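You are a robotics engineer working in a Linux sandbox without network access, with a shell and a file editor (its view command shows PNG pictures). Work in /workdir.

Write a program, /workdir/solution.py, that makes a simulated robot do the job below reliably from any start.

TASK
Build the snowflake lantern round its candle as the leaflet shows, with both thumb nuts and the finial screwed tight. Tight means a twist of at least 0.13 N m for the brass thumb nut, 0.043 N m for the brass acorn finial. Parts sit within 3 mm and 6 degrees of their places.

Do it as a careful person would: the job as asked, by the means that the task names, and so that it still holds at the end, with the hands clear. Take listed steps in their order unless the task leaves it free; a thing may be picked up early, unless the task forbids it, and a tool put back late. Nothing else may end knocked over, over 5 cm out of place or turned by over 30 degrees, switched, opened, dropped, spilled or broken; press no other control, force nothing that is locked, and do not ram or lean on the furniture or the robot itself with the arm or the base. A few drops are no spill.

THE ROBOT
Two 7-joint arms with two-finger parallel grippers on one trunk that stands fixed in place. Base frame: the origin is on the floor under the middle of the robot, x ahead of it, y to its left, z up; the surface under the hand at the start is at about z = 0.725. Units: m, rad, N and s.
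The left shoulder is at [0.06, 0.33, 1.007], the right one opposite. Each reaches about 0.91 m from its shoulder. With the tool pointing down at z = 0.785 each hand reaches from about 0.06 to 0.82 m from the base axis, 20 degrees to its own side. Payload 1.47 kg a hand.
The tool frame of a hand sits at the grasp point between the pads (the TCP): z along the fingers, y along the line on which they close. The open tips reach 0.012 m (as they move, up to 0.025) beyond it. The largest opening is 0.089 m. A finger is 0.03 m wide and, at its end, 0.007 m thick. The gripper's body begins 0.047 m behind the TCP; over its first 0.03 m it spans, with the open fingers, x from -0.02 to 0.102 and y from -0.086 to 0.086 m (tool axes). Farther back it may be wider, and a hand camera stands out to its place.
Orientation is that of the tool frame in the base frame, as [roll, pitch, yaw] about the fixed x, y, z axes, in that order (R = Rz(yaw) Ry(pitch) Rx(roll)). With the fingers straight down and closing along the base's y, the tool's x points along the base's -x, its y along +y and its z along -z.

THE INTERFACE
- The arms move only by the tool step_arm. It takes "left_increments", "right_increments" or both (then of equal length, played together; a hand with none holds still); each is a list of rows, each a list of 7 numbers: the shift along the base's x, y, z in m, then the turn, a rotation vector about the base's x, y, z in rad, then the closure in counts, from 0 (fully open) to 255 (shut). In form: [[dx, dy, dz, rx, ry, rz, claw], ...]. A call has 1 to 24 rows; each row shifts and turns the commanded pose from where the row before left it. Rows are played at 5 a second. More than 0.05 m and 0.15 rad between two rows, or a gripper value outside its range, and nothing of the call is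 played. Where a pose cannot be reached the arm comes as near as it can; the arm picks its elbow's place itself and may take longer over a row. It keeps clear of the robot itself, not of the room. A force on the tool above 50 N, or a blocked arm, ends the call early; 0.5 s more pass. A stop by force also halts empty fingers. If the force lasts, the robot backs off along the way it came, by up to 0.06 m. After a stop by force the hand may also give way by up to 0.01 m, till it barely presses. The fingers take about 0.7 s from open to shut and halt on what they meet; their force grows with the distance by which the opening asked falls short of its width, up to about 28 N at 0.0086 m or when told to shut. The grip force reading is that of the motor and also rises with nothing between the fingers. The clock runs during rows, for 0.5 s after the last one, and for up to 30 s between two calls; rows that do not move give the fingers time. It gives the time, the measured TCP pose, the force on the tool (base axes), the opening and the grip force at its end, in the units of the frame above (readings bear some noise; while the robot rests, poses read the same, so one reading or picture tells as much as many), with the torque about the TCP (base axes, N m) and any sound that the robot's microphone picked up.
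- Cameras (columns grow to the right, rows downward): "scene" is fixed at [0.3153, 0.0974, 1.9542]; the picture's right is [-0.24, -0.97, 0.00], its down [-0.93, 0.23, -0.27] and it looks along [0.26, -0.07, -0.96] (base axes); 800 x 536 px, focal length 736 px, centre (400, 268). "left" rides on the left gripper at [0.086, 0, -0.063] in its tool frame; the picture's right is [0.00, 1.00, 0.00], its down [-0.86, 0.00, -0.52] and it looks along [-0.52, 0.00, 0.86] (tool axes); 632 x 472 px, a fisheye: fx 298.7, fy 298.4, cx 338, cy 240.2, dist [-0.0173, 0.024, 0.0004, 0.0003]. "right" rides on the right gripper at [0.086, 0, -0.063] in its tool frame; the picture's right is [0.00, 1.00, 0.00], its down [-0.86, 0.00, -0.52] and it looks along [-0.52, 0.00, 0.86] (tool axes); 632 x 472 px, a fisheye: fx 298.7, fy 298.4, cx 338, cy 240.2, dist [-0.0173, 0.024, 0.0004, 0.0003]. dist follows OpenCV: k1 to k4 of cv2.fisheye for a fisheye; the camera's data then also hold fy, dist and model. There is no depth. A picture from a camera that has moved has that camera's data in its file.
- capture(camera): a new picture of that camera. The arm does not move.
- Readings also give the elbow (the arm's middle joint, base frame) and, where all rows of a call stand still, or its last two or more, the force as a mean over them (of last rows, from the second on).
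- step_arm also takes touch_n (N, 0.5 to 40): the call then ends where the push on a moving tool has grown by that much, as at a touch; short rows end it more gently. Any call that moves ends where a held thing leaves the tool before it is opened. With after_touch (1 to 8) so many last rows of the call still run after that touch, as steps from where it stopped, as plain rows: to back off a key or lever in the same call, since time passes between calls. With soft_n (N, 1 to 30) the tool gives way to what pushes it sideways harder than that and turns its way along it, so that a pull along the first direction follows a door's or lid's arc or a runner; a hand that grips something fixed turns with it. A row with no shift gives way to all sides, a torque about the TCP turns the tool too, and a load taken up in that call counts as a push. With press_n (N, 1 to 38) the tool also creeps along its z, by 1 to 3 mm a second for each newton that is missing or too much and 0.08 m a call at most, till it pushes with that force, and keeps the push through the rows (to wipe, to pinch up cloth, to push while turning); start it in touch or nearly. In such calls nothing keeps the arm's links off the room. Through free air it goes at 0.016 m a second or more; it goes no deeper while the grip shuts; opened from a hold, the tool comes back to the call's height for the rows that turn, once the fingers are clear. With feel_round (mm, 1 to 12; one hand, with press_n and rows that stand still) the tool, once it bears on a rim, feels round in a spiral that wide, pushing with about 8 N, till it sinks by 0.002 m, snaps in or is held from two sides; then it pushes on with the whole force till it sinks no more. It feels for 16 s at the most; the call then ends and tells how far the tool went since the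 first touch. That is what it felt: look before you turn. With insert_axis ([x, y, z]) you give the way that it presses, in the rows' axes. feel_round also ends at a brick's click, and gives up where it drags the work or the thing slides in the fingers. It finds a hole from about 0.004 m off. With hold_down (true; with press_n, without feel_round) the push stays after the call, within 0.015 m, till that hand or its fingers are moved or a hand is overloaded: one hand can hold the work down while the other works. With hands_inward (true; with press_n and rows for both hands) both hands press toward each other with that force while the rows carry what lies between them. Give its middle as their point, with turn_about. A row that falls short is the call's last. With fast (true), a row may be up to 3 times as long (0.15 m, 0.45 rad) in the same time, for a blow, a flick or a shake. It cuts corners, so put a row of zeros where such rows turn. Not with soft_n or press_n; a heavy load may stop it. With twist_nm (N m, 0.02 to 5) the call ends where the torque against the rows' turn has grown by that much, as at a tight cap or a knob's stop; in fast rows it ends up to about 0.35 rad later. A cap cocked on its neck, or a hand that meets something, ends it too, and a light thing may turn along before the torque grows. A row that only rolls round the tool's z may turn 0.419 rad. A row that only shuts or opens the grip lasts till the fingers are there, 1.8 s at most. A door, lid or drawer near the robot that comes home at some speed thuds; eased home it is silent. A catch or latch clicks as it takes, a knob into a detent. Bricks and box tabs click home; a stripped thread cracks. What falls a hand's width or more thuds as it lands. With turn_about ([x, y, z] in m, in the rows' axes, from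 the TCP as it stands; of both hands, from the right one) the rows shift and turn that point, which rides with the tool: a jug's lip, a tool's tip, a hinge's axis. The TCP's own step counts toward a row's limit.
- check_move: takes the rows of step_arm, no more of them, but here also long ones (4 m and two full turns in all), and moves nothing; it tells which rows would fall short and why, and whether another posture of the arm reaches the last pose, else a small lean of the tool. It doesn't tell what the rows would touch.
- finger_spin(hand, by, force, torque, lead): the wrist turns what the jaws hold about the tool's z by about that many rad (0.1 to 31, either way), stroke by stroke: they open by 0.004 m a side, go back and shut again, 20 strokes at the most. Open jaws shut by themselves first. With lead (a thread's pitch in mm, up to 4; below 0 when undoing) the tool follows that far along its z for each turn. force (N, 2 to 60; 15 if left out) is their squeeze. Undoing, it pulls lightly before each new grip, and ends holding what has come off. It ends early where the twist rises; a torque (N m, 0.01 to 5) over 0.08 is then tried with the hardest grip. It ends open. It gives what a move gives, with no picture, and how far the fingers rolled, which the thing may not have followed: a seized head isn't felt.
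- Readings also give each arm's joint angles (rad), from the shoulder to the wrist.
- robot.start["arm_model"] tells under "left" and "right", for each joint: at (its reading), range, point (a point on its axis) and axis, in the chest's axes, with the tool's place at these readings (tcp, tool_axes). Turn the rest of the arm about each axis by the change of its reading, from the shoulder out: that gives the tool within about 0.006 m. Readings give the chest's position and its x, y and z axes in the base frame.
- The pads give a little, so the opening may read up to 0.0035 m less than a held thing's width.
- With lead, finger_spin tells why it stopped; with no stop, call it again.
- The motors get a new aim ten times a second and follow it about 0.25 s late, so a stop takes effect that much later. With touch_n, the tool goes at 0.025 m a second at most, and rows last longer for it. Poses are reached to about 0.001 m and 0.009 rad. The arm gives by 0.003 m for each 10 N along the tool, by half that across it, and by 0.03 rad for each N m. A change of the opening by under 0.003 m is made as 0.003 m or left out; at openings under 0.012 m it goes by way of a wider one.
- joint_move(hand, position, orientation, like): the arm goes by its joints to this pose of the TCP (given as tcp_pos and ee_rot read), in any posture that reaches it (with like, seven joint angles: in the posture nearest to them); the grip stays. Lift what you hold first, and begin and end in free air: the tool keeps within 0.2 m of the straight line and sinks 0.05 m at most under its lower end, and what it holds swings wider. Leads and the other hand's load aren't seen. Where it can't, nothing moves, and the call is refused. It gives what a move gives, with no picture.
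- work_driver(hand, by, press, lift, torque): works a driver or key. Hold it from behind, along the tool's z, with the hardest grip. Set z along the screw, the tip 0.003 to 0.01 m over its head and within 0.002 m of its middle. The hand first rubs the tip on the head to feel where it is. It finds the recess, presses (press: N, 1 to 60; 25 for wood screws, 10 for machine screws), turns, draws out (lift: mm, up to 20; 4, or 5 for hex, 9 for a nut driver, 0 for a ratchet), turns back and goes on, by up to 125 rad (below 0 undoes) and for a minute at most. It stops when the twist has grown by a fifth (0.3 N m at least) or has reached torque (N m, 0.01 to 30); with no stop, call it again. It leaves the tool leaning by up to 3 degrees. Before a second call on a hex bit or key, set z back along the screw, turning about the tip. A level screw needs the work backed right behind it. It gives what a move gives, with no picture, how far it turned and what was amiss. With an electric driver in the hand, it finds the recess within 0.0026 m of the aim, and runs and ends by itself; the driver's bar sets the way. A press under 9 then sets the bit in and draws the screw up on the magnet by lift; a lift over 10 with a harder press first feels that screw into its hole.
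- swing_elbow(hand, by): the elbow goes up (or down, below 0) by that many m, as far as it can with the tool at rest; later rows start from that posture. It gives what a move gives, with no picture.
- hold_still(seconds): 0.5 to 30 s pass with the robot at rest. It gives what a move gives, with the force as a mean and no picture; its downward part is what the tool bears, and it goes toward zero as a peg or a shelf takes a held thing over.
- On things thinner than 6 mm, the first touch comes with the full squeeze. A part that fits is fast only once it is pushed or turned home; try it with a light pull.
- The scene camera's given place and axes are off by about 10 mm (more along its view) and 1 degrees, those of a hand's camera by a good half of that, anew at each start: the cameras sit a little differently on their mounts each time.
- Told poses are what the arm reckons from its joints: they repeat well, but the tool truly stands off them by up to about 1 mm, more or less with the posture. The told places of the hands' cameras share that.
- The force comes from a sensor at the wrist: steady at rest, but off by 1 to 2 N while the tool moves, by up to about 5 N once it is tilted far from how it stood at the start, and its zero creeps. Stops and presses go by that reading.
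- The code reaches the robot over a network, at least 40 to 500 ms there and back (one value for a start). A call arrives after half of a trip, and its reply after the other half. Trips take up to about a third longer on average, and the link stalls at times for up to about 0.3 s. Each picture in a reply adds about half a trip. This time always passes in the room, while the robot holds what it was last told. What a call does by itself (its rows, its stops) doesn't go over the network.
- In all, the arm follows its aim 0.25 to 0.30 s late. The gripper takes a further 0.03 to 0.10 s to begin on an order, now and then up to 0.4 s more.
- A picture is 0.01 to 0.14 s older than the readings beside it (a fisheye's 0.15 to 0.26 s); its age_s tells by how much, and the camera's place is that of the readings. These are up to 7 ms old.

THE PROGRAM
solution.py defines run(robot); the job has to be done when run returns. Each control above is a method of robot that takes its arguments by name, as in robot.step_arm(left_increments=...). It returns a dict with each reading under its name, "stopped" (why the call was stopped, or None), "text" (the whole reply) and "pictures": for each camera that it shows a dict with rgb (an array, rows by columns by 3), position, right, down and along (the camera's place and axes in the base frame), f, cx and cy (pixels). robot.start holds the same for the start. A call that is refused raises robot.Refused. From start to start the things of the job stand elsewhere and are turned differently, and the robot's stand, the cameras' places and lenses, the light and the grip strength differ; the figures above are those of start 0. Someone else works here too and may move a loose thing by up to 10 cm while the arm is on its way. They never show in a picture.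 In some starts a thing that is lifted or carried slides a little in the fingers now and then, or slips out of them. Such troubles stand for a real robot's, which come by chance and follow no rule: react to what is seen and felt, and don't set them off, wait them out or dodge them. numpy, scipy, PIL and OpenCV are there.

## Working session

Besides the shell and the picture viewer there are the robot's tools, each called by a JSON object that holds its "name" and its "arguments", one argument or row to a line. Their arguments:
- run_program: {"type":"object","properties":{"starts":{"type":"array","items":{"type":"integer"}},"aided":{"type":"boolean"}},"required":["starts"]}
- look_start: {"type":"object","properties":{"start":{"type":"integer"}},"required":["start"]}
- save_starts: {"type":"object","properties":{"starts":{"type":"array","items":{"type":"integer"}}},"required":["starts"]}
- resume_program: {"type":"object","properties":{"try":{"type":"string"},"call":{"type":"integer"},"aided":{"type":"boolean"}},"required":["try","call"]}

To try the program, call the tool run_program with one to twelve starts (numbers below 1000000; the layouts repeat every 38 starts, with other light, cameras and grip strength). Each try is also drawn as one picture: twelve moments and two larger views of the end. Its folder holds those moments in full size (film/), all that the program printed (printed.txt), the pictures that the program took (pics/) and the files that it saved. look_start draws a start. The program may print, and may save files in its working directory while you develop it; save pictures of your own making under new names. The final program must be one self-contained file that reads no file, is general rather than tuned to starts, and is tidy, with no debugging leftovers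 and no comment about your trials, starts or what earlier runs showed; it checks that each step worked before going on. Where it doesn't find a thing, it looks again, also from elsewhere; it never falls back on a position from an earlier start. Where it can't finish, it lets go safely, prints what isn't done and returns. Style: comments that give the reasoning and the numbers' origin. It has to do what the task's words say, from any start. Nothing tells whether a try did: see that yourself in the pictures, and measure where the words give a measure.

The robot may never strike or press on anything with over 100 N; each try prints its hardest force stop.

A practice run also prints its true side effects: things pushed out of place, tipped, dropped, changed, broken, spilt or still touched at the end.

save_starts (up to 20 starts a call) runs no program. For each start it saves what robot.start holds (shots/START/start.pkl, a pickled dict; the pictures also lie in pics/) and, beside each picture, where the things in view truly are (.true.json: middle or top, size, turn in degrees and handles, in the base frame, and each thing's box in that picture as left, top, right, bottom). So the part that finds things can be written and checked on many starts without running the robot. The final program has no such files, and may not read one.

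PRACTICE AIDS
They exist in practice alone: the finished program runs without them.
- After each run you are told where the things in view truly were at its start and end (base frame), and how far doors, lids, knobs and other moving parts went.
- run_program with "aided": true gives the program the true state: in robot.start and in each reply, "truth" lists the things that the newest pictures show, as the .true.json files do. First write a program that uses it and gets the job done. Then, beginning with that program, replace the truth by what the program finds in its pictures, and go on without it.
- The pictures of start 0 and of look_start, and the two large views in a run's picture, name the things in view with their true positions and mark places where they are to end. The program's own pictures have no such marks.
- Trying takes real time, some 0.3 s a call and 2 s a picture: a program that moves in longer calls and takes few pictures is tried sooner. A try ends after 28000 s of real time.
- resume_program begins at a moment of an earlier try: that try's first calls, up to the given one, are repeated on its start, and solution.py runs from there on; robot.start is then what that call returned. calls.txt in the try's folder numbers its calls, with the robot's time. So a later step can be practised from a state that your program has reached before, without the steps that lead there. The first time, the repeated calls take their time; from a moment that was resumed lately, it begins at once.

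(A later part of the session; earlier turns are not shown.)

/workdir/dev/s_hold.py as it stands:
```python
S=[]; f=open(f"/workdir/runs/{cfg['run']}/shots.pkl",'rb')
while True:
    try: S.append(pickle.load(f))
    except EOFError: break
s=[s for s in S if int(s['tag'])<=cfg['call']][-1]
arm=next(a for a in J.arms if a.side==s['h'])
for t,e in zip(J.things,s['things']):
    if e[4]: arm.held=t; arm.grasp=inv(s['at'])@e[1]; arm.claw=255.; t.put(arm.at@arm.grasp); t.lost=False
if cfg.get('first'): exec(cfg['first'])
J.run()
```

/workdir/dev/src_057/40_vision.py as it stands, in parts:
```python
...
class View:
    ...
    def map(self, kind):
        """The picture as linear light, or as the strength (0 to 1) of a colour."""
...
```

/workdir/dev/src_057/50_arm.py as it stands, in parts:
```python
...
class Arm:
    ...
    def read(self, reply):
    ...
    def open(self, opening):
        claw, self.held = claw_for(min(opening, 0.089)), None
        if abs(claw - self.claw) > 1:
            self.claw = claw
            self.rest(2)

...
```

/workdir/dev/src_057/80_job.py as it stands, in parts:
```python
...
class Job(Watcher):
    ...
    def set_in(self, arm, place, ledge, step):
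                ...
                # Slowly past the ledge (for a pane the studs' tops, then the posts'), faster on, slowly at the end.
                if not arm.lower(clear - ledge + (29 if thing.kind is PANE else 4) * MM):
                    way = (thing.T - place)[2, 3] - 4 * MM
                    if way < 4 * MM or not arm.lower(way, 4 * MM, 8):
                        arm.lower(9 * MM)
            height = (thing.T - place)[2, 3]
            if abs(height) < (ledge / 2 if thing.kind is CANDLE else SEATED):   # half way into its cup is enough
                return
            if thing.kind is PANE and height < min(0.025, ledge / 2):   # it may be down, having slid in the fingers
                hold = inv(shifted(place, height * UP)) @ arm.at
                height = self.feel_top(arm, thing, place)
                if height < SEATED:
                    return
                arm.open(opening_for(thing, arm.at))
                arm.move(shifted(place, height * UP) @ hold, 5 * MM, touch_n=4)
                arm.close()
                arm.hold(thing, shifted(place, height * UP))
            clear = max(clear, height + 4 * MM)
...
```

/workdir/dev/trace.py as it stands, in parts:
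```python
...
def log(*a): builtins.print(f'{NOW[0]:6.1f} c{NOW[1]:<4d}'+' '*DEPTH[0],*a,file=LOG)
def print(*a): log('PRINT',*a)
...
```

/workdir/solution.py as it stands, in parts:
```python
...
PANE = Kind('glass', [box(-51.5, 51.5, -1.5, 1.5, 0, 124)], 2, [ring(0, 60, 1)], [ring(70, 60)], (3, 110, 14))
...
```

```bash
cd /workdir && sed -n 252,276p runs/057_start199/log.txt | cut -c1-220; sed -n 436,445p runs/057_start199/calls.txt
```

```text
 793.2 c400    park right
 806.1 c406     look 55 left <0.7521 0.1379 0.8285 y-15.3 t17.1>
 806.1 c406    = see 0.0011 other nut <0.7705 0.1350 0.7250 y0.0 t0.0> ttilt 0 err [-0.5, 1.0, 0.1] yaw 2.0 
 807.5 c408     look 56 left <0.7518 0.1395 0.7987 y-15.8 t17.2>
 807.5 c408    = see 0.0003 other nut <0.7703 0.1348 0.7250 y0.0 t0.0> ttilt 0 err [-0.7, 0.8, 0.1] yaw 2.0 
 818.6 c416   = take True op 0.0203 
 818.6 c416   put_down left <0.3889 0.0144 0.7558 y74.6 t17.2>
 819.7 c417    swing_elbow {'hand': 'left', 'by': 0.034884303535524186}
 825.2 c420    look 57 left <0.3857 0.0006 0.7983 y74.2 t17.1>
 825.2 c420    = see_in_hand None grasp [-3.5, -0.0, 31.4] tilt 0.1  ttilt 0 err [0.3, 0.3, 0.4] yaw 1.5 
 830.4 c422     STOP in row 10 (left hand): the force on the tool changed by as muc [0.389, 0.0148, 0.7562] [-0.8, -0.7, 0.5] [0.07, -0.15, -0.03] {}
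 830.4 c422    = lower True (0.0160)<0.3890 0.0148 0.7562 y74.7 t17.1>[-0.8 -0.7  0.5] foot 0.7252 
 832.9 c424   take right other nut <0.3906 0.0205 0.7534 y76.7 t0.0>
 832.9 c424    park left
 843.9 c430     look 58 right <0.3904 0.0206 0.8280 y76.5 t0.3>
 843.9 c430    = see 0.0005 other nut <0.3904 0.0200 0.7250 y0.0 t0.0> ttilt 0 err [0.4, 0.0, 0.1] yaw 2.0 
 845.3 c432     look 59 right <0.3905 0.0189 0.7983 y76.9 t0.4>
 845.3 c432    = see 0.0002 other nut <0.3902 0.0202 0.7250 y0.0 t0.0> ttilt 0 err [0.2, 0.2, 0.1] yaw 2.0 
 857.0 c441   = take True op 0.0203 
 857.0 c441   bring right
 857.0 c441    park left
 859.0 c443    STOP in row 7 (right hand): the held thing left the tool; the comma [0.4041, 0.0145, 0.9621] [0.0, -0.2, -0.1] [0.0, -0.03, 0.01] {'heard': 'thud'}
 859.0 c443  PRINT Setback: the other nut slipped out of the fingers
 859.0 c443  draw_back
 860.1 c444  survey
436 849.5 s step_arm
437 850.5 s step_arm
438 853.1 s step_arm
439 854.3 s step_arm
440 855.2 s step_arm
441 857.0 s step_arm
442 857.2 s check_move
443 859.0 s step_arm
444 860.1 s step_arm
445 862.1 s step_arm
```

View /workdir/runs/057_start199/film.png

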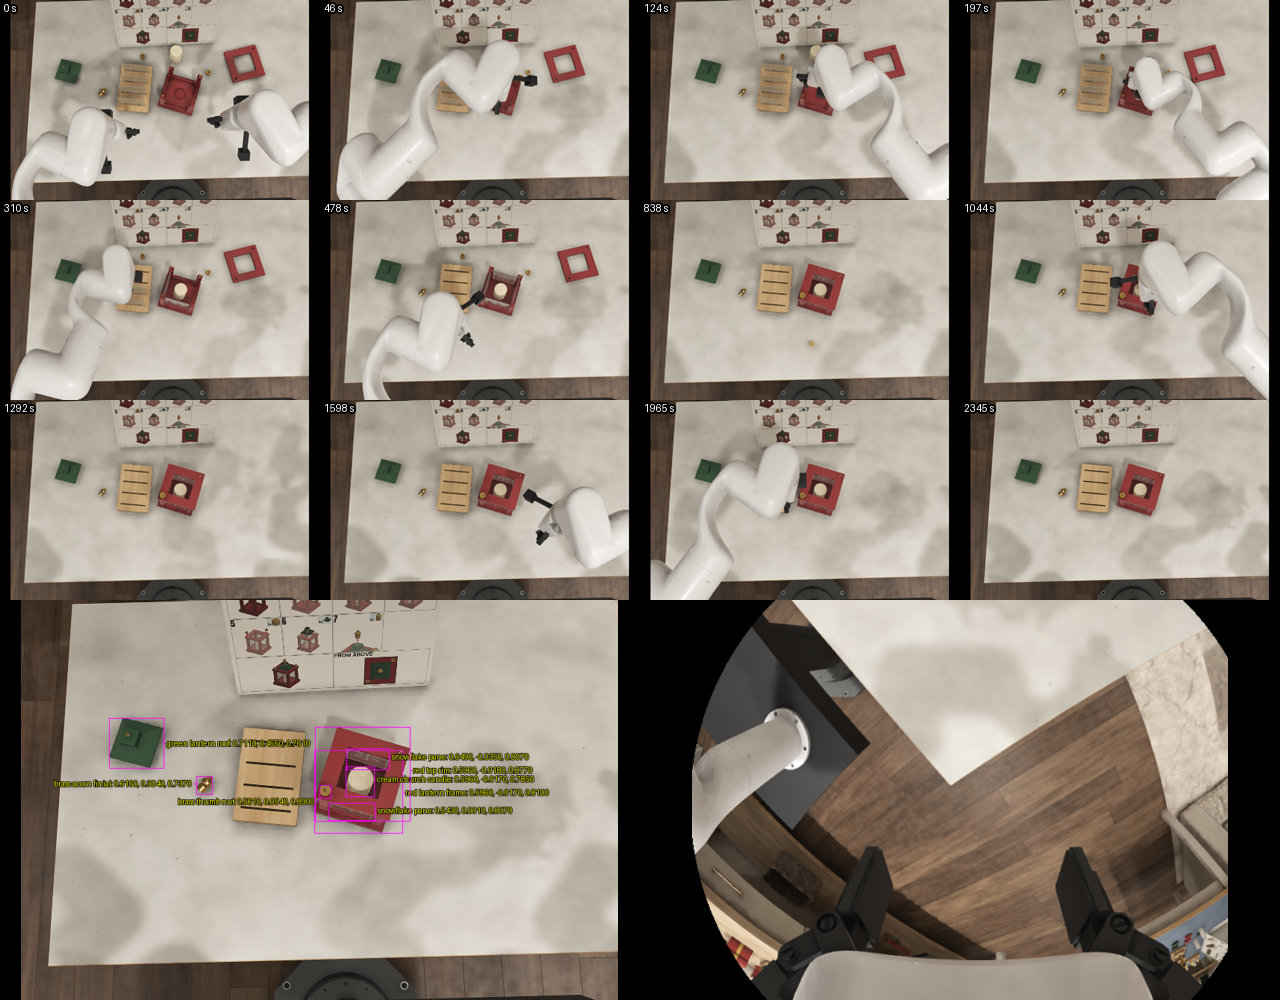

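```bash
cd /workdir && cat > dev/drops.py <<'EOF'
import glob,re,sys
import numpy as np
rows=[]
for d in sorted(glob.glob('runs/0[3-9]*_start*')):
    try: L=open(d+'/log.txt').read().split('\n')
    except: continue
    if not L or not L[0].startswith('   0.0 c0'): continue
    for i,l in enumerate(L):
        m=re.search(r'Setback: the (.*) slipped out',l)
        if not m: continue
        name=m.group(1)
        s=re.search(r'\[([-\d.]+), ([-\d.]+), ([-\d.]+)\]',L[i-1])
        p=np.array(list(map(float,s.groups()))) if s else None
        nxt=None
        for k in L[i:i+45]:
            e=re.search(r'= enter True '+name+r' <([-\d.]+) ([-\d.]+) ([-\d.]+) y[-\d.]+ t([-\d.]+)',k)
            if e: nxt=list(map(float,e.groups())); break
        print(d[5:],name.ljust(9),p, 'moved %.3f tilt %d'%(np.hypot(*(np.array(nxt[:2])-p[:2])),nxt[3]) if nxt and p is not None else '-')
EOF
python dev/drops.py | sort -k2,2 -s | cut -c1-110
```

```text
032_start30 candle    [ 0.5565 -0.3436  1.0151] moved 0.008 tilt 0
046_start153 candle    [ 0.674  -0.1774  0.8573] moved 0.005 tilt 0
057_start194 candle    [ 0.6841 -0.0182  0.8564] moved 0.004 tilt 0
044_start142 finial    [0.7339 0.1767 0.8025] moved 0.012 tilt 85
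032_start23 nut       [ 0.7095 -0.0757  0.7982] moved 0.049 tilt 0
032_start23 nut       [0.4454 0.0016 0.9629] moved 0.595 tilt 90
051_start174 nut       [ 0.6681 -0.11    0.7988] moved 0.102 tilt 0
051_start178 nut       [ 0.6658 -0.0419  0.962 ] moved 0.082 tilt 0
052_start189 nut       [0.6862 0.0676 0.7985] moved 0.003 tilt 0
038_start130 other nut [ 0.3833 -0.0301  0.7986] moved 0.025 tilt 0
044_start142 other nut [ 0.5743 -0.0629  0.9597] moved 0.184 tilt 0
044_start142 other nut [ 0.7312 -0.1106  0.7934] moved 0.020 tilt 0
057_start194 other nut [ 0.5832 -0.1096  0.9617] moved 0.036 tilt 0
057_start194 other nut [ 0.4316 -0.019   0.7965] moved 0.001 tilt 0
057_start199 other nut [0.4041 0.0145 0.9621] -
036_start119 pane      [0.7222 0.1146 0.8894] -
038_start121 pane      [0.6043 0.219  0.8901] -
038_start123 pane      [0.6509 0.1646 1.0193] -
038_start126 pane      [0.5641 0.1301 0.89  ] -
044_start139 pane      [0.5692 0.1784 0.8903] -
046_start149 pane      [0.6614 0.1549 1.0102] -
051_start174 pane      [0.5635 0.1093 0.8901] -
052_start187 pane      None -
057_start203 pane      [0.6082 0.0471 1.0216] -
032_start32 rim       [ 0.6654 -0.2681  0.963 ] moved 0.067 tilt 0
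038_start124 rim       [ 0.638  -0.4324  0.9374] moved 0.032 tilt 0
046_start146 rim       [ 0.7027 -0.3236  0.9198] moved 0.055 tilt 0
051_start177 rim       [ 0.6019 -0.1974  0.9683] moved 0.085 tilt 0
051_start177 rim       [ 0.6185 -0.2129  0.9627] moved 0.071 tilt 0
051_start178 rim       [0.4152 0.0672 0.9376] moved 0.061 tilt 14
051_start178 rim       [ 0.4594 -0.2248  0.9065] moved 0.040 tilt 0
051_start178 rim       [ 0.4611 -0.2098  0.9036] moved 0.058 tilt 0
057_start199 rim       [ 0.6716 -0.3756  0.7937] moved 0.055 tilt 0
057_start200 rim       [ 0.5788 -0.1178  0.9556] moved 0.103 tilt 12
032_start30 roof      [0.6827 0.1914 0.835 ] moved 0.011 tilt 0
036_start113 roof      [0.5857 0.3591 0.9984] moved 0.040 tilt 0
036_start117 roof      [0.4254 0.4945 0.8295] moved 0.000 tilt 0
038_start128 roof      [0.4491 0.3646 0.8365] moved 0.005 tilt 0
046_start148 roof      [0.6726 0.2958 0.8348] moved 0.006 tilt 0
051_start170 roof      [0.3668 0.1412 0.8352] moved 0.002 tilt 0
051_start180 roof      [0.3659 0.0425 0.9097] moved 0.147 tilt 0
052_start189 roof      [0.5923 0.397  0.8288] moved 0.001 tilt 0
057_start196 roof      [0.7371 0.4152 0.9523] moved 0.019 tilt 0
```

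```bash
cd /workdir && cat > dev/slides.py <<'EOF'
import glob,re,sys
import numpy as np
out={}
for d in sorted(glob.glob('runs/0[3-9]*_start*')):
    try: L=open(d+'/log.txt').read().split('\n')
    except: continue
    if not L or not L[0].startswith('   0.0 c0'): continue
    cur=None; first=False
    for l in L:
        m=re.search(r'build_in (.*)',l)
        if m: cur=m.group(1).strip()
        if re.search(r' bring (left|right)',l): first=True
        m=re.search(r'see_in_hand None grasp \[([-\d.]+), ([-\d.]+), ([-\d.]+)\].*ttilt (\S+) err \[([-\d.]+), ([-\d.]+), ([-\d.]+)\]',l)
        if m and first:
            first=False
            out.setdefault(cur,[]).append((float(m.group(7)),float(m.group(3)),abs(float(m.group(1)))>10,m.group(4),d[5:]))
P=out['pane']; print(len(P)); print(sorted((round(p[0]),'L' if p[2] else '',p[3]) for p in P if p[0]>2.5))
for k in ('candle','roof','nut','finial'):
    g=np.array([p[1] for p in out[k]]); print(k,len(g),np.round(np.sort(g-np.median(g))[-14:]))
EOF
python dev/slides.py
```

```text
431
[(3, '', '0'), (3, 'L', '0'), (4, '', '0'), (4, '', '0'), (4, '', '0'), (4, '', '0'), (4, '', '0'), (4, '', '0'), (4, '', '0'), (4, '', '0'), (4, 'L', '1'), (5, 'L', '1'), (5, 'L', '2'), (6, '', '0'), (6, '', '0'), (6, '', '0'), (6, '', '0'), (6, '', '1'), (6, '', '1'), (7, '', '0'), (7, '', '0'), (7, '', '0'), (7, '', '0'), (7, '', '0'), (7, '', '0'), (8, '', '0'), (10, '', '0'), (11, '', '0'), (13, '', '0'), (13, 'L', '4'), (14, 'L', '4'), (20, '', '0'), (20, '', '0'), (20, '', '1'), (24, '', '1'), (24, '', '1'), (25, '', '0'), (26, 'L', '5')]
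candle 115 [1. 1. 1. 1. 1. 1. 1. 1. 1. 1. 3. 4. 5. 5.]
roof 100 [1. 1. 1. 3. 3. 4. 4. 4. 5. 5. 5. 5. 6. 7.]
nut 103 [0. 0. 0. 1. 1. 1. 1. 1. 1. 1. 1. 1. 1. 1.]
finial 99 [1. 1. 1. 1. 1. 1. 1. 1. 1. 1. 1. 1. 2. 3.]
```

```bash
cd /workdir && python - <<'EOF'
p='src/80_job.py'; s=open(p).read()
old="""            if thing.kind is PANE and height < min(0.025, ledge / 2):   # it may be down, having slid in the fingers
"""
new="""            # A pane may be down all the same, having slid: it is 28 mm deep in the fingers, or 35 where they lean.
            if thing.kind is PANE and height < min(0.035, ledge / 2):
"""
assert old in s; open(p,'w').write(s.replace(old,new))
EOF
echo "dict(run='057_start203',call=162,script='s_hold.py')" > dev/res.txt && python dev/build.py dev/trace.py dev/resume.py && wc -l solution.py
```

```text
2244 solution.py
```

{"name": "resume_program", "arguments": {
  "try": "057_start203",
  "call": 162,
  "aided": true
}}

```text
start 203: the program ran to its end; ended at 1795 s after 674 calls; force stops 0; side effects: none; picture: runs/058_start203/film.png
truly, at the start (base frame, m): red lantern frame middle [0.6, 0.052, 0.81], turned -83.0 degrees; cream church candle middle [0.7, -0.148, 0.772], turned -176.0 degrees; snowflake pane middle [0.573, 0.259, 0.793], turned -105.0 degrees; snowflake pane middle [0.62, 0.247, 0.793], turned -105.0 degrees; snowflake pane middle [0.662, 0.235, 0.793], turned -105.0 degrees; snowflake pane middle [0.708, 0.223, 0.793], turned -105.0 degrees; red top rim middle [0.693, -0.33, 0.731], turned 33.0 degrees; green lantern roof middle [0.837, 0.348, 0.761], turned 90.0 degrees; brass thumb nut middle [0.704, -0.076, 0.732], turned -151.0 degrees; brass thumb nut middle [0.744, -0.034,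 0.732], turned -5.0 degrees; brass acorn finial middle [0.715, 0.387, 0.737], turned 42.0 degrees; pane holder middle [0.641, 0.241, 0.739], turned -105.0 degrees
truly, at the end (base frame, m): red lantern frame middle [0.553, 0.037, 0.81], turned -83.0 degrees; cream church candle middle [0.553, 0.038, 0.785], turned 175.0 degrees; snowflake pane middle [0.497, 0.03, 0.807], turned 97.0 degrees; snowflake pane middle [0.608, 0.043, 0.807], turned 97.0 degrees; snowflake pane middle [0.546, 0.093, 0.807], turned 7.0 degrees; snowflake pane middle [0.56, -0.018, 0.807], turned 7.0 degrees; red top rim middle [0.552, 0.037, 0.877], turned 96.0 degrees; green lantern roof middle [0.837, 0.348, 0.761], turned 90.0 degrees; brass thumb nut middle [0.615, -0.011, 0.89], turned -38.0 degrees; brass thumb nut middle [0.348, 0.002, 0.732], turned 170.0 degrees; brass acorn finial middle [0.715, 0.387, 0.737], turned 42.0 degrees
```

```bash
cd /workdir && cat src/10_geom.py src/30_kin.py
```

```text
"""Build the snowflake lantern: candle, four panes, rim, two thumb nuts, roof and finial, in the leaflet's order.

Seeing. The hands' cameras are calibrated on the fingers and the frame. Things are found by their colour, and their
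poses by fitting their outlines. Each is looked at again just before it is taken, since it may have been moved.
Planning. Grips and ways are checked against a model of the arm and of all things on the table. A part that lies,
or is too far off to go straight in, is first put down at a better spot; a frame that is too far off is drawn nearer.
Building. Every part is lowered till it touches, and counts as in only at the height of its seat. A nut or the finial
is screwed till the twist has risen after the full length of its thread.
Trouble. Whatever does not go as planned raises a Setback: the hands draw back, what is missing is looked for anew,
and the job goes on from there.
"""
from collections import Counter
from contextlib import suppress
from functools import lru_cache
from itertools import cycle, product

import cv2
import numpy as np
from scipy import ndimage
from scipy.spatial.transform import Rotation

MM = 1e-3
UP = np.array([0., 0., 1.])


# ---------------------------------------------------------------- poses (4 x 4 matrices)

def unit(v):
    return v / np.maximum(np.linalg.norm(v, axis=-1, keepdims=True), 1e-12)


def wrap(angle, period=2 * np.pi):
    return (angle + period / 2) % period - period / 2


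def rotation(vector):
    return Rotation.from_rotvec(np.asarray(vector, float)).as_matrix()


def rotvec(R):
    return Rotation.from_matrix(R[:3, :3]).as_rotvec()


def turn_onto(a, b):
    """The least turn that takes one unit vector onto another."""
    return rotation(unit(np.cross(a, b)) * np.arccos(np.clip(a @ b, -1, 1)))


def pose(p=(0, 0, 0), R=None):
    T = np.eye(4)
    T[:3, 3] = p
    if R is not None:
        T[:3, :3] = R
    return T


def upright(x, y, z, yaw=0.):
    return pose((x, y, z), rotation(yaw * UP))


def nudge(d):
    """The pose of a shift d[:3] and a turn d[3:]."""
    return pose(d[:3], rotation(d[3:]))


def inv(T):
    return pose(-T[:3, :3].T @ T[:3, 3], T[:3, :3].T)


def apply(T, points):
    return np.asarray(points, float) @ T[:3, :3].T + T[:3, 3]


def shifted(T, d):
    return pose(T[:3, 3] + d, T[:3, :3])


def yaw_of(T):
    return np.arctan2(T[1, 0], T[0, 0])


def tilt_of(T):
    return np.arccos(np.clip(abs(T[2, 2]), 0, 1))


def heading(angle):
    return np.array([np.cos(angle), np.sin(angle), 0.])


# ---------------------------------------------------------------- shapes

def box(x0, x1, y0, y1, z0, z1):
    """A convex solid is a pair of like polygons, bottom and top. Sizes are given in mm."""
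    ring = [(x0, y0), (x1, y0), (x1, y1), (x0, y1)]
    return np.array([[(x, y, z) for x, y in ring] for z in (z0, z1)], float) * MM


def lathe(profile, at=(0, 0), sides=20):
    """Solids of a (radius, height) profile in mm; with four sides the radius is the half width."""
    a = (np.arange(sides) + .5) * 2 * np.pi / sides
    grow = 2 ** .5 if sides == 4 else 2 / (1 + np.cos(np.pi / sides))
    rings = [np.c_[at[0] + r * grow * np.cos(a), at[1] + r * grow * np.sin(a), np.full(sides, z)] * MM
             for r, z in profile]
    return [np.array(pair) for pair in zip(rings, rings[1:]) if pair[1][0, 2] > pair[0][0, 2]]


def fourfold(*solids):
    return [s @ rotation(k * np.pi / 2 * UP).T for k in range(4) for s in solids]


class Shape:
    """A union of convex solids, with points strewn along their edges."""

    def __init__(self, solids, spacing=3 * MM, counts=None):
        self.solids, self.planes, edges = solids, [], []
        for low, top in solids:
            k, middle = len(low), (low.mean(0) + top.mean(0)) / 2
            faces = [(low[i], np.cross(top[(i + 1) % k] - low[i], top[i] - low[(i + 1) % k])) for i in range(k)]
            faces += [(ring[0], np.cross(ring[1] - ring[0], ring[2] - ring[1])) for ring in (low, top)]
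            normals = [unit(n) * np.sign(n @ (p - middle)) for p, n in faces]
            self.planes.append(np.array([[*n, n @ p] for n, (p, _) in zip(normals, faces)]))
            for i in range(k):
                j = (i + 1) % k
                edges += [(low[i], low[j], normals[i], normals[k]), (top[i], top[j], normals[i], normals[k + 1]),
                          (low[j], top[j], normals[i], normals[j])]
        a, b, n1, n2 = map(np.array, zip(*edges))
        if counts is None:
            counts = np.maximum(1, np.round(np.linalg.norm(b - a, axis=1) / spacing)).astype(int)
        self.counts = counts
        e = np.repeat(np.arange(len(a)), counts)
        t = np.concatenate([(np.arange(n) + .5) / n for n in counts])
        self.points = a[e] + t[:, None] * (b - a)[e]
        self.along, self.n1, self.n2 = unit(b - a)[e], n1[e], n2[e]
        owner = np.repeat(np.arange(len(solids)), [3 * s.shape[1] for s in solids])[e]
        self.hulls = [np.r_[solid.reshape(-1, 3), self.points[owner == k][::4]] for k, solid in enumerate(solids)]

    def depth(self, eye, points):
        """Where the rays from eye through the points first meet the shape (1 = at the point, inf = never)."""
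        rays, first = points - eye, np.full(len(points), np.inf)
        for planes in self.planes:
            speed = rays @ planes[:, :3].T
            t = (planes[:, 3] - planes[:, :3] @ eye) / np.where(abs(speed) < 1e-12, 1e-12, speed)
            enter, leave = np.where(speed < 0, t, -np.inf).max(1), np.where(speed >= 0, t, np.inf).min(1)
            first = np.where((enter < leave) & (leave > 0), np.minimum(first, enter), first)
        return first

    def outline(self, eye):
        """The points that stand against the background as seen from eye, and the way out at each."""
        rays = self.points - eye
        i = np.flatnonzero((rays * self.n1).sum(1) * (rays * self.n2).sum(1) < 0)
        out = unit(np.cross(self.along[i], rays[i]))
        out *= np.sign((out * (self.n1[i] + self.n2[i])).sum(1))[:, None]
        pixel = np.linalg.norm(rays[i], axis=1, keepdims=True) / 300
        free = np.ones(len(i), bool)
        for gap in (.5, 3.):
            free &= np.isinf(self.depth(eye, self.points[i] + gap * pixel * out))
        return i[free], out[free]


# ---------------------------------------------------------------- kinematics

DOWN = np.diag([-1., 1., -1.])   # fingers down, closing along y, the camera on the near (-x) side
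MAX_SHIFT, MAX_TURN = 0.04, 0.14   # per row, a little under the interface's limits
LIMB = 0.063      # half the thickness of the forearm and the wrist, with 8 mm to spare
STRETCH = 0.640   # from shoulder to wrist, 9 mm short of the straight arm


def tool(p, yaw=0., lean=(0, 0, 0)):
    """Fingers down, the camera looking along yaw; the whole is then leaned by a level rotation vector."""
    return pose(p, rotation(lean) @ rotation(yaw * UP) @ DOWN)


def lean_toward(direction, angle):
    """The lean that swings the finger tips toward a level direction."""
    return np.cross(unit(direction * [1, 1, 0]), UP) * angle


def yaw_and_lean(T):
    lean = lean_toward(T[:3, 2], np.arccos(np.clip(-T[2, 2], -1, 1)))
    return yaw_of(rotation(-lean) @ T[:3, :3] @ DOWN), lean


def between(A, B, laps=0, shift=MAX_SHIFT, turn=MAX_TURN):
    """Poses from A (left out) to B; laps adds whole turns of yaw, to go the long way round."""
    (yaw0, lean0), (yaw1, lean1) = yaw_and_lean(A), yaw_and_lean(B)
    spin, way = wrap(yaw1 - yaw0) + 2 * np.pi * laps, B[:3, 3] - A[:3, 3]
    n = int(max(1, np.ceil(np.linalg.norm(way) / shift),
                np.ceil((abs(spin) + np.linalg.norm(lean1 - lean0)) / turn)))
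    return [tool(A[:3, 3] + t * way, yaw0 + t * spin, lean0 + t * (lean1 - lean0)) for t in np.arange(1, n + 1) / n]


class Kinematics:
    def __init__(self, model, chest):
        self.at, self.range = np.array(model['at']), np.array(model['range'])
        self.points, self.axes = np.array(model['point']) + chest, unit(np.array(model['axis']))
        u, _, vt = np.linalg.svd(np.array(model['tool_axes']).T)
        self.tcp = pose(np.array(model['tcp']) + chest, u @ vt)
        self.shoulder, self.roll = self.points[0], self.axes[6] @ self.tcp[:3, 2]   # the last joint's sense about z
        self.skew = np.cross(np.eye(3)[None], self.axes[:, None])

    def forward(self, q):
        """The tool's pose and the joints' points and axes."""
        d = (q - self.at)[:, None, None]
        turns = np.eye(3) + np.sin(d) * self.skew + (1 - np.cos(d)) * self.skew @ self.skew
        R, p, points, axes = np.eye(3), np.zeros(3), np.empty((7, 3)), np.empty((7, 3))
        for i in range(7):
            points[i], axes[i] = R @ self.points[i] + p, R @ self.axes[i]
            R = R @ turns[i]
            p = points[i] - R @ self.points[i]
        return pose(p, R) @ self.tcp, points, axes

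    def solve(self, T, q, steps=8, raise_elbow=False):
        """The joints nearest to q that reach T, limits aside; None if there are none."""
        q = np.array(q, float)
        for _ in range(steps):
            now, points, axes = self.forward(q)
            error = np.r_[T[:3, 3] - now[:3, 3], .3 * rotvec(T[:3, :3] @ now[:3, :3].T)]
            if np.linalg.norm(error) < .3 * MM:
                return q
            J = np.c_[np.cross(axes, now[:3, 3] - points), .3 * axes].T
            if raise_elbow:   # with the third joint at zero the elbow stands straight up
                J[:, 2] = 0
            step = J.T @ np.linalg.solve(J @ J.T + 1e-5 * np.eye(6), error)
            q += step / max(1, abs(step).max() / .4)
        return None

    def slack(self, q):
        """How far the joints are from their ends, in rad. Past 2.75 the elbow folds the hand into the arm."""
        return min((q - self.range[:, 0]).min(), (self.range[:, 1] - q).min(), 2.75 - q[3])

    def stretch(self, q):
        points = self.forward(q)[1]
        return np.linalg.norm(points[5] - points[1])

    def posture(self, T):
        """The elbow-up joints that reach T, or None."""
        side, out = np.sign(self.axes[0, 2]), T[:3, 3] - 0.247 * T[:3, 2] - self.shoulder
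        if np.linalg.norm(out) > 0.74:   # upper arm, forearm and wrist offset add up to 0.725 m
            return None
        azimuth = np.arctan2(out[1], out[0])
        seed = [side * azimuth, .5, 0, 1.6, 0, 1.1, -side * (np.pi + yaw_and_lean(T)[0] - azimuth)]
        q = self.solve(T, seed, 20, raise_elbow=True)
        return None if q is None else np.r_[q[:6], wrap(q[6])]

    def follow(self, q, poses):
        """The joints along a path, or None; like the robot, it takes the least joint motion."""
        trail, least = [], min(.03, self.slack(q) - .05)   # a path may begin with a joint at its end
        for T in poses:
            q = self.solve(T, q)
            if q is None or self.slack(q) < least:
                return None
            trail.append(q)
        return trail

    def limbs(self, q):
        """The middles of balls of LIMB radius that cover the forearm, the yoke that holds the wrist from the outer
        side, and the wrist (measured in the scene camera's pictures)."""
        T, points, axes = self.forward(q)
        back = axes[4] * np.sign(axes[4] @ (points[3] - points[5]))
        outward = unit(np.cross(T[:3, 3] - points[5], T[:3, 2])) * np.sign(self.shoulder[1])
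        forearm = np.array([(300, 0), (240, 0), (180, 0), (125, 35), (65, 60), (0, 60), (0, 0)]) * MM
        return np.r_[points[5] + forearm @ [back, outward], [apply(T, -0.245 * UP)]]
```

```bash
cd /workdir && grep -n "PRINT" runs/058_start203/log.txt | cut -c1-200; n=$(grep -n "build_in other nut\|build_in nut" runs/058_start203/log.txt | sed -n 2p | cut -d: -f1); sed -n "$n,+62p" runs/058_start203/log.txt | cut -c1-210
```

```text
27: 352.4 c197  PRINT Setback: the pane slipped out of the fingers
99: 523.0 c304  PRINT Setback: the nut slipped out of the fingers
128: 608.3 c350  PRINT Setback: the nut slipped out of the fingers
156: 686.2 c392  PRINT Setback: the nut slipped out of the fingers
201: 801.1 c458  PRINT Setback: the nut is upside down
207: 806.6 c461  PRINT Setback: the nut slipped out of the fingers
239: 883.4 c504  PRINT Setback: the other nut slipped out of the fingers
287:1008.5 c572  PRINT Setback: the other nut is upside down
315:1080.5 c610  PRINT Setback: the nut is not where it was
365:1210.7 c680  PRINT Setback: the nut is upside down
450:1786.2 c832  PRINT Not done: the other nut is on its stud, but does not screw down tight
460:1794.9 c836   PRINT Not screwed tight: other nut
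461:1794.9 c836   PRINT Not built in: nut, roof, finial
 565.6 c332  build_in nut
 565.6 c332   take right nut <0.7431 -0.0350 0.7558 y53.4 t17.2>
 565.6 c332    park left
 581.5 c333     swing_elbow {'hand': 'left', 'by': 0.020481247031556737}
 595.4 c340     look 21 right <0.7350 -0.0450 0.8285 y53.2 t17.0>
 595.4 c340    = see 0.0008 nut <0.7441 -0.0349 0.7250 y0.0 t0.0> ttilt 0 err [0.1, -0.9, 0.1] yaw 5.0 
 597.1 c342     look 22 right <0.7352 -0.0458 0.7988 y53.2 t17.5>
 597.1 c342    = see 0.0006 nut <0.7436 -0.0346 0.7250 y0.0 t0.0> ttilt 0 err [-0.4, -0.6, 0.1] yaw 5.0 
 606.4 c348   = take True op 0.0208 
 606.4 c348   put_down right <0.3500 0.0010 0.7558 y-66.6 t17.2>
 608.3 c350    STOP in row 4 (right hand): the held thing left the tool; the comma [0.7022, -0.0596, 0.9129] [-0.3, 0.4, 0.1] [-0.06, -0.03, 0.02] {}
 608.3 c350  PRINT Setback: the nut slipped out of the fingers
 608.3 c350  draw_back
 609.5 c351  survey
 609.5 c351   park left
 618.0 c356   look 23 right <0.4006 -0.5386 1.0798 y-130.0 t0.0>
 622.6 c360   look 24 right <0.4401 -0.2194 1.0794 y-130.4 t0.2>
 630.0 c364   look 25 right <0.4405 -0.1400 1.0801 y50.3 t0.1>
 630.0 c364   park right
 635.0 c369   look 26 left <0.4003 0.5395 1.0804 y130.0 t0.2>
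 639.4 c373   look 27 left <0.4393 0.2200 1.0798 y130.0 t0.1>
 642.4 c375   swing_elbow {'hand': 'left', 'by': 0.02}
 648.1 c378   look 28 left <0.4394 0.1394 1.0796 y-50.3 t0.2>
 648.1 c378   = enter True frame <0.5532 0.0372 0.7250 y95.9 t0.0> ttilt 0 err [1.2, -0.8, -6.0] yaw -0.1 
 648.1 c378   = enter False leaflet <0.9240 0.0040 0.7250 y2.0 t0.0>notruth 
 648.1 c378   = enter True holder <0.6414 0.2398 0.7250 y74.7 t0.0> ttilt 0 err [0.4, -1.2, 0.0] yaw -0.3 
 648.1 c378   = enter True roof <0.8378 0.3472 0.7250 y0.5 t0.0> ttilt 0 err [0.8, -0.8, -5.3] yaw 0.5 
 648.1 c378   = enter True finial <0.7306 0.3996 0.7348 y-137.5 t85.3> ttilt 85 err [1.5, -0.3, -0.6] yaw 0.5 cpu 4
 648.1 c378   = enter True nut <0.6724 -0.0688 0.7250 y0.0 t0.0> ttilt 180 err [-0.6, -0.8, 0.1] yaw -40.0 cpu 4
 648.1 c378   = enter True other nut <0.5156 -0.1688 0.7353 y117.9 t90.0> ttilt 90 err [0.3, 0.5, -0.7] yaw -0.1 cpu 3
 648.1 c378  build_in nut
 648.1 c378   take right nut <0.6724 -0.0688 0.7534 y-6.9 t0.0>
 648.1 c378    park left
 670.5 c382    swing_elbow {'hand': 'right', 'by': 0.02}
 675.8 c385     look 29 right <0.6720 -0.0693 0.8289 y-7.0 t0.2>
 675.8 c385    = see 0.0005 nut <0.6728 -0.0686 0.7250 y0.0 t0.0> ttilt 180 err [-0.2, -0.6, 0.1] yaw -40.0 
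 677.5 c387     look 30 right <0.6735 -0.0679 0.7985 y-6.6 t0.2>
 677.5 c387    = see 0.0001 nut <0.6727 -0.0685 0.7250 y0.0 t0.0> ttilt 180 err [-0.3, -0.5, 0.1] yaw -40.0 
 686.2 c392    STOP in row 6 (right hand): the held thing left the tool; the comma [0.6723, -0.0681, 0.7988] [-0.8, 0.7, -0.4] [-0.11, -0.11, 0.02] {}
 686.2 c392  PRINT Setback: the nut slipped out of the fingers
 686.2 c392  draw_back
 688.9 c394  survey
 688.9 c394   park left
 694.4 c398   look 31 right <0.5497 -0.3397 1.0799 y-61.1 t0.1>
 698.8 c402   look 32 right <0.5904 -0.0190 1.0784 y-61.4 t0.1>
 706.3 c406   look 33 right <0.5652 0.0427 1.0815 y118.7 t0.3>
 706.3 c406   park right
 714.0 c411   look 34 left <0.5509 0.3397 1.0801 y61.4 t0.2>
 718.6 c415   look 35 left <0.5901 0.0194 1.0798 y61.5 t0.3>
 726.0 c419   look 36 left <0.5651 -0.0426 1.0798 y-119.0 t0.2>
 726.0 c419   = enter True frame <0.5525 0.0374 0.7250 y96.1 t0.0> ttilt 0 err [0.5, -0.6, -6.0] yaw 0.1 
 726.0 c419   = enter True leaflet <0.9260 0.0040 0.7250 y1.0 t0.0> ttilt 0 err [0.0, 4.0, 2.0] yaw 1.0 
 726.0 c419   = enter True holder <0.6410 0.2398 0.7250 y74.7 t0.0>notruth 
 726.0 c419   = enter True roof <0.8376 0.3481 0.7250 y0.3 t0.0> ttilt 0 err [0.6, 0.1, -5.3] yaw 0.3 
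 726.0 c419   = enter True finial <0.7285 0.3996 0.7348 y-136.0 t85.3> ttilt 85 err [-0.2, -0.6, -0.6] yaw 2.0 cpu 4
 726.0 c419   = enter True nut <0.6751 -0.0575 0.7250 y0.0 t0.0> ttilt 180 err [1.1, 0.5, 0.1] yaw -37.0 cpu 4
 726.0 c419   = enter True other nut <0.5163 -0.1684 0.7353 y116.4 t90.0> ttilt 90 err [1.2, 1.0, -0.7] yaw -1.6 cpu 3
 726.0 c419  build_in nut
 726.0 c419   take right nut <0.6751 -0.0575 0.7534 y-6.1 t0.0>
 726.0 c419    park left
 754.8 c426     look 37 right <0.6751 -0.0576 0.8289 y-6.1 t0.1>
 754.8 c426    = see 0.0010 nut <0.6742 -0.0578 0.7250 y0.0 t0.0> ttilt 180 err [0.2, 0.2, 0.1] yaw -37.0 
 756.5 c428     look 38 right <0.6741 -0.0579 0.7979 y-6.1 t0.1>
```

```bash
cd /workdir && sed -n '183,212p;228,242p;262,300p' runs/058_start203/log.txt | grep -v " look \| park \|swing_el" | cut -c1-190
```

```text
 772.1 c439    = see_in_hand None grasp [-0.1, 0.0, 28.6] tilt 0.1  ttilt 180 err [-0.1, 0.2, 0.2] yaw -37.7 
 772.1 c439    = see 0.0011 frame <0.5516 0.0371 0.7250 y96.2 t0.0> ttilt 0 err [-0.4, -0.9, -6.0] yaw 0.2 
 772.1 c439   = bring <0.0560 0.0560 0.1580 y0.0 t0.0>  
 772.1 c439   set_on_stud right <0.0560 0.0560 0.1580 y0.0 t0.0>
 779.4 c445    = hover True <0.4907 0.0864 0.9261 y-38.7 t0.4> 
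 780.6 c446    = weigh 0.3900  
 784.7 c447    = lower False (0.0150)<0.4906 0.0861 0.9120 y-38.7 t0.4>[-0.5  0.7 -0.3] foot 0.8834 
 787.5 c449    = weigh 0.3900  
 788.9 c451    = see_in_hand None grasp [-0.1, 0.0, 28.6] tilt 0.3  ttilt 180 err [0.6, -0.1, 0.4] yaw -37.7 
 788.9 c451    = see 0.0002 frame <0.5517 0.0370 0.7250 y96.1 t0.0> ttilt 0 err [-0.3, -1.0, -6.0] yaw 0.1 
 791.5 c453    = hover True <0.4902 0.0870 0.9267 y-38.7 t0.4> 
 792.8 c454    = weigh 0.6000  
 796.9 c455    = lower False (0.0150)<0.4895 0.0869 0.9117 y-38.7 t0.4>[-0.4  0.4 -0.3] foot 0.8831 
 799.6 c457    = weigh 0.7800  
 801.1 c458  PRINT Setback: the nut is upside down
 801.1 c458  draw_back
 802.5 c459  put_back right
 802.5 c459   put_down right <0.3504 0.0000 0.7536 y51.3 t0.0>
 806.6 c461    STOP in row 16 (right hand): the held thing left the tool; the comm [0.3507, 0.0009, 0.887] [-0.3, 0.6, 0.2] [-0.07, -0.04, 0.03] {'heard': 'thud'}
 806.6 c461  PRINT Setback: the nut slipped out of the fingers
 806.6 c461  draw_back
 807.9 c462  survey
 847.4 c489   take left other nut <0.3386 -0.0322 0.7534 y67.5 t0.0>
 870.2 c495    = see 0.0010 other nut <0.3396 -0.0320 0.7250 y0.0 t0.0> ttilt 0 err [1.6, -0.0, 0.1] yaw -45.0 
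 871.9 c497    = see 0.0001 other nut <0.3397 -0.0320 0.7250 y0.0 t0.0> ttilt 0 err [1.7, -0.0, 0.1] yaw -45.0 
 880.5 c502   = take True op 0.0208 
 880.5 c502   bring left
 883.4 c504    STOP in row 10 (left hand): the held thing left the tool; the comma [0.4099, -0.0266, 0.9594] [0.8, -0.6, 0.9] [0.1, 0.14, -0.01] {'heard': 'thud'}
 883.4 c504  PRINT Setback: the other nut slipped out of the fingers
 883.4 c504  draw_back
 884.8 c505  survey
 953.7 c537    = see 0.0003 other nut <0.3696 -0.0459 0.7250 y0.0 t0.0> ttilt 180 err [1.6, 0.1, 0.1] yaw 32.0 
 955.4 c539    = see 0.0004 other nut <0.3697 -0.0455 0.7250 y0.0 t0.0> ttilt 180 err [1.7, 0.5, 0.1] yaw 32.0 
 965.0 c545   = take True op 0.0205 
 965.0 c545   bring left
 973.2 c550    = see_in_hand None grasp [0.5, 0.0, 28.6] tilt 0.2  ttilt 180 err [0.6, 0.7, 0.0] yaw 32.4 
 973.2 c550    = see 0.0010 frame <0.5531 0.0382 0.7250 y96.0 t0.0> ttilt 0 err [1.1, 0.2, -6.0] yaw 0.0 
 973.2 c550   = bring <-0.0560 -0.0560 0.1580 y0.0 t0.0>  
 973.2 c550   set_on_stud left <-0.0560 -0.0560 0.1580 y0.0 t0.0>
 980.5 c556    = hover True <0.6152 -0.0116 0.9269 y-83.9 t0.3> 
 981.8 c557    = weigh -0.6000  
 984.0 c558     STOP in row 7 (left hand): the force on the tool changed by as much [0.615, -0.0116, 0.9235] [0.8, -0.5, 1.4] [0.09, 0.14, 0.01] {}
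 984.0 c558    = lower True (0.0150)<0.6150 -0.0116 0.9235 y-84.0 t0.3>[ 0.8 -0.5  1.4] foot 0.8949 
 991.0 c560    STOP in row 8 (left hand): it sank and bears again, or is held from [0.6162, -0.0096, 0.9114] [0.4, -1.3, 1.4] [0.08, 0.13, 0.0] {'the left tool went since the first touch': [
 993.7 c562    = weigh -0.7100  
 995.2 c564    = see_in_hand None grasp [0.5, 0.0, 28.6] tilt 0.7  ttilt 180 err [1.2, 1.2, 0.4] yaw 32.4 
 995.2 c564    = see 0.0005 frame <0.5533 0.0381 0.7250 y96.2 t0.0> ttilt 0 err [1.3, 0.1, -6.0] yaw -0.8 
 998.9 c567    = hover True <0.6149 -0.0107 0.9266 y-84.0 t0.1> 
1000.1 c568    = weigh -0.5700  
1004.2 c569    = lower False (0.0150)<0.6152 -0.0107 0.9130 y-83.9 t0.1>[2.6 0.5 1.6] foot 0.8844 
1007.0 c571    = weigh -0.1500  
1008.5 c572  PRINT Setback: the other nut is upside down
1008.5 c572  draw_back
1009.9 c573  put_back left
1009.9 c573   put_down left <0.3505 -0.0005 0.7536 y96.0 t0.0>
1019.2 c578    = see_in_hand None grasp [0.5, -0.0, 14.4] tilt 0.2  ttilt 179 err [1.3, -0.4, 0.6] yaw 32.2 
1024.5 c580     STOP in row 9 (left hand): the force on the tool changed by as much [0.3509, -0.0005, 0.7538] [1.0, -0.5, 1.2] [0.08, 0.16, 0.01] {}
1024.5 c580    = lower True (0.0160)<0.3509 -0.0005 0.7538 y96.3 t0.1>[ 1.  -0.5  1.2] foot 0.7394 
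1027.3 c582  build_in nut
1027.3 c582   take right nut <0.5089 -0.1555 0.7558 y119.1 t17.2>
```

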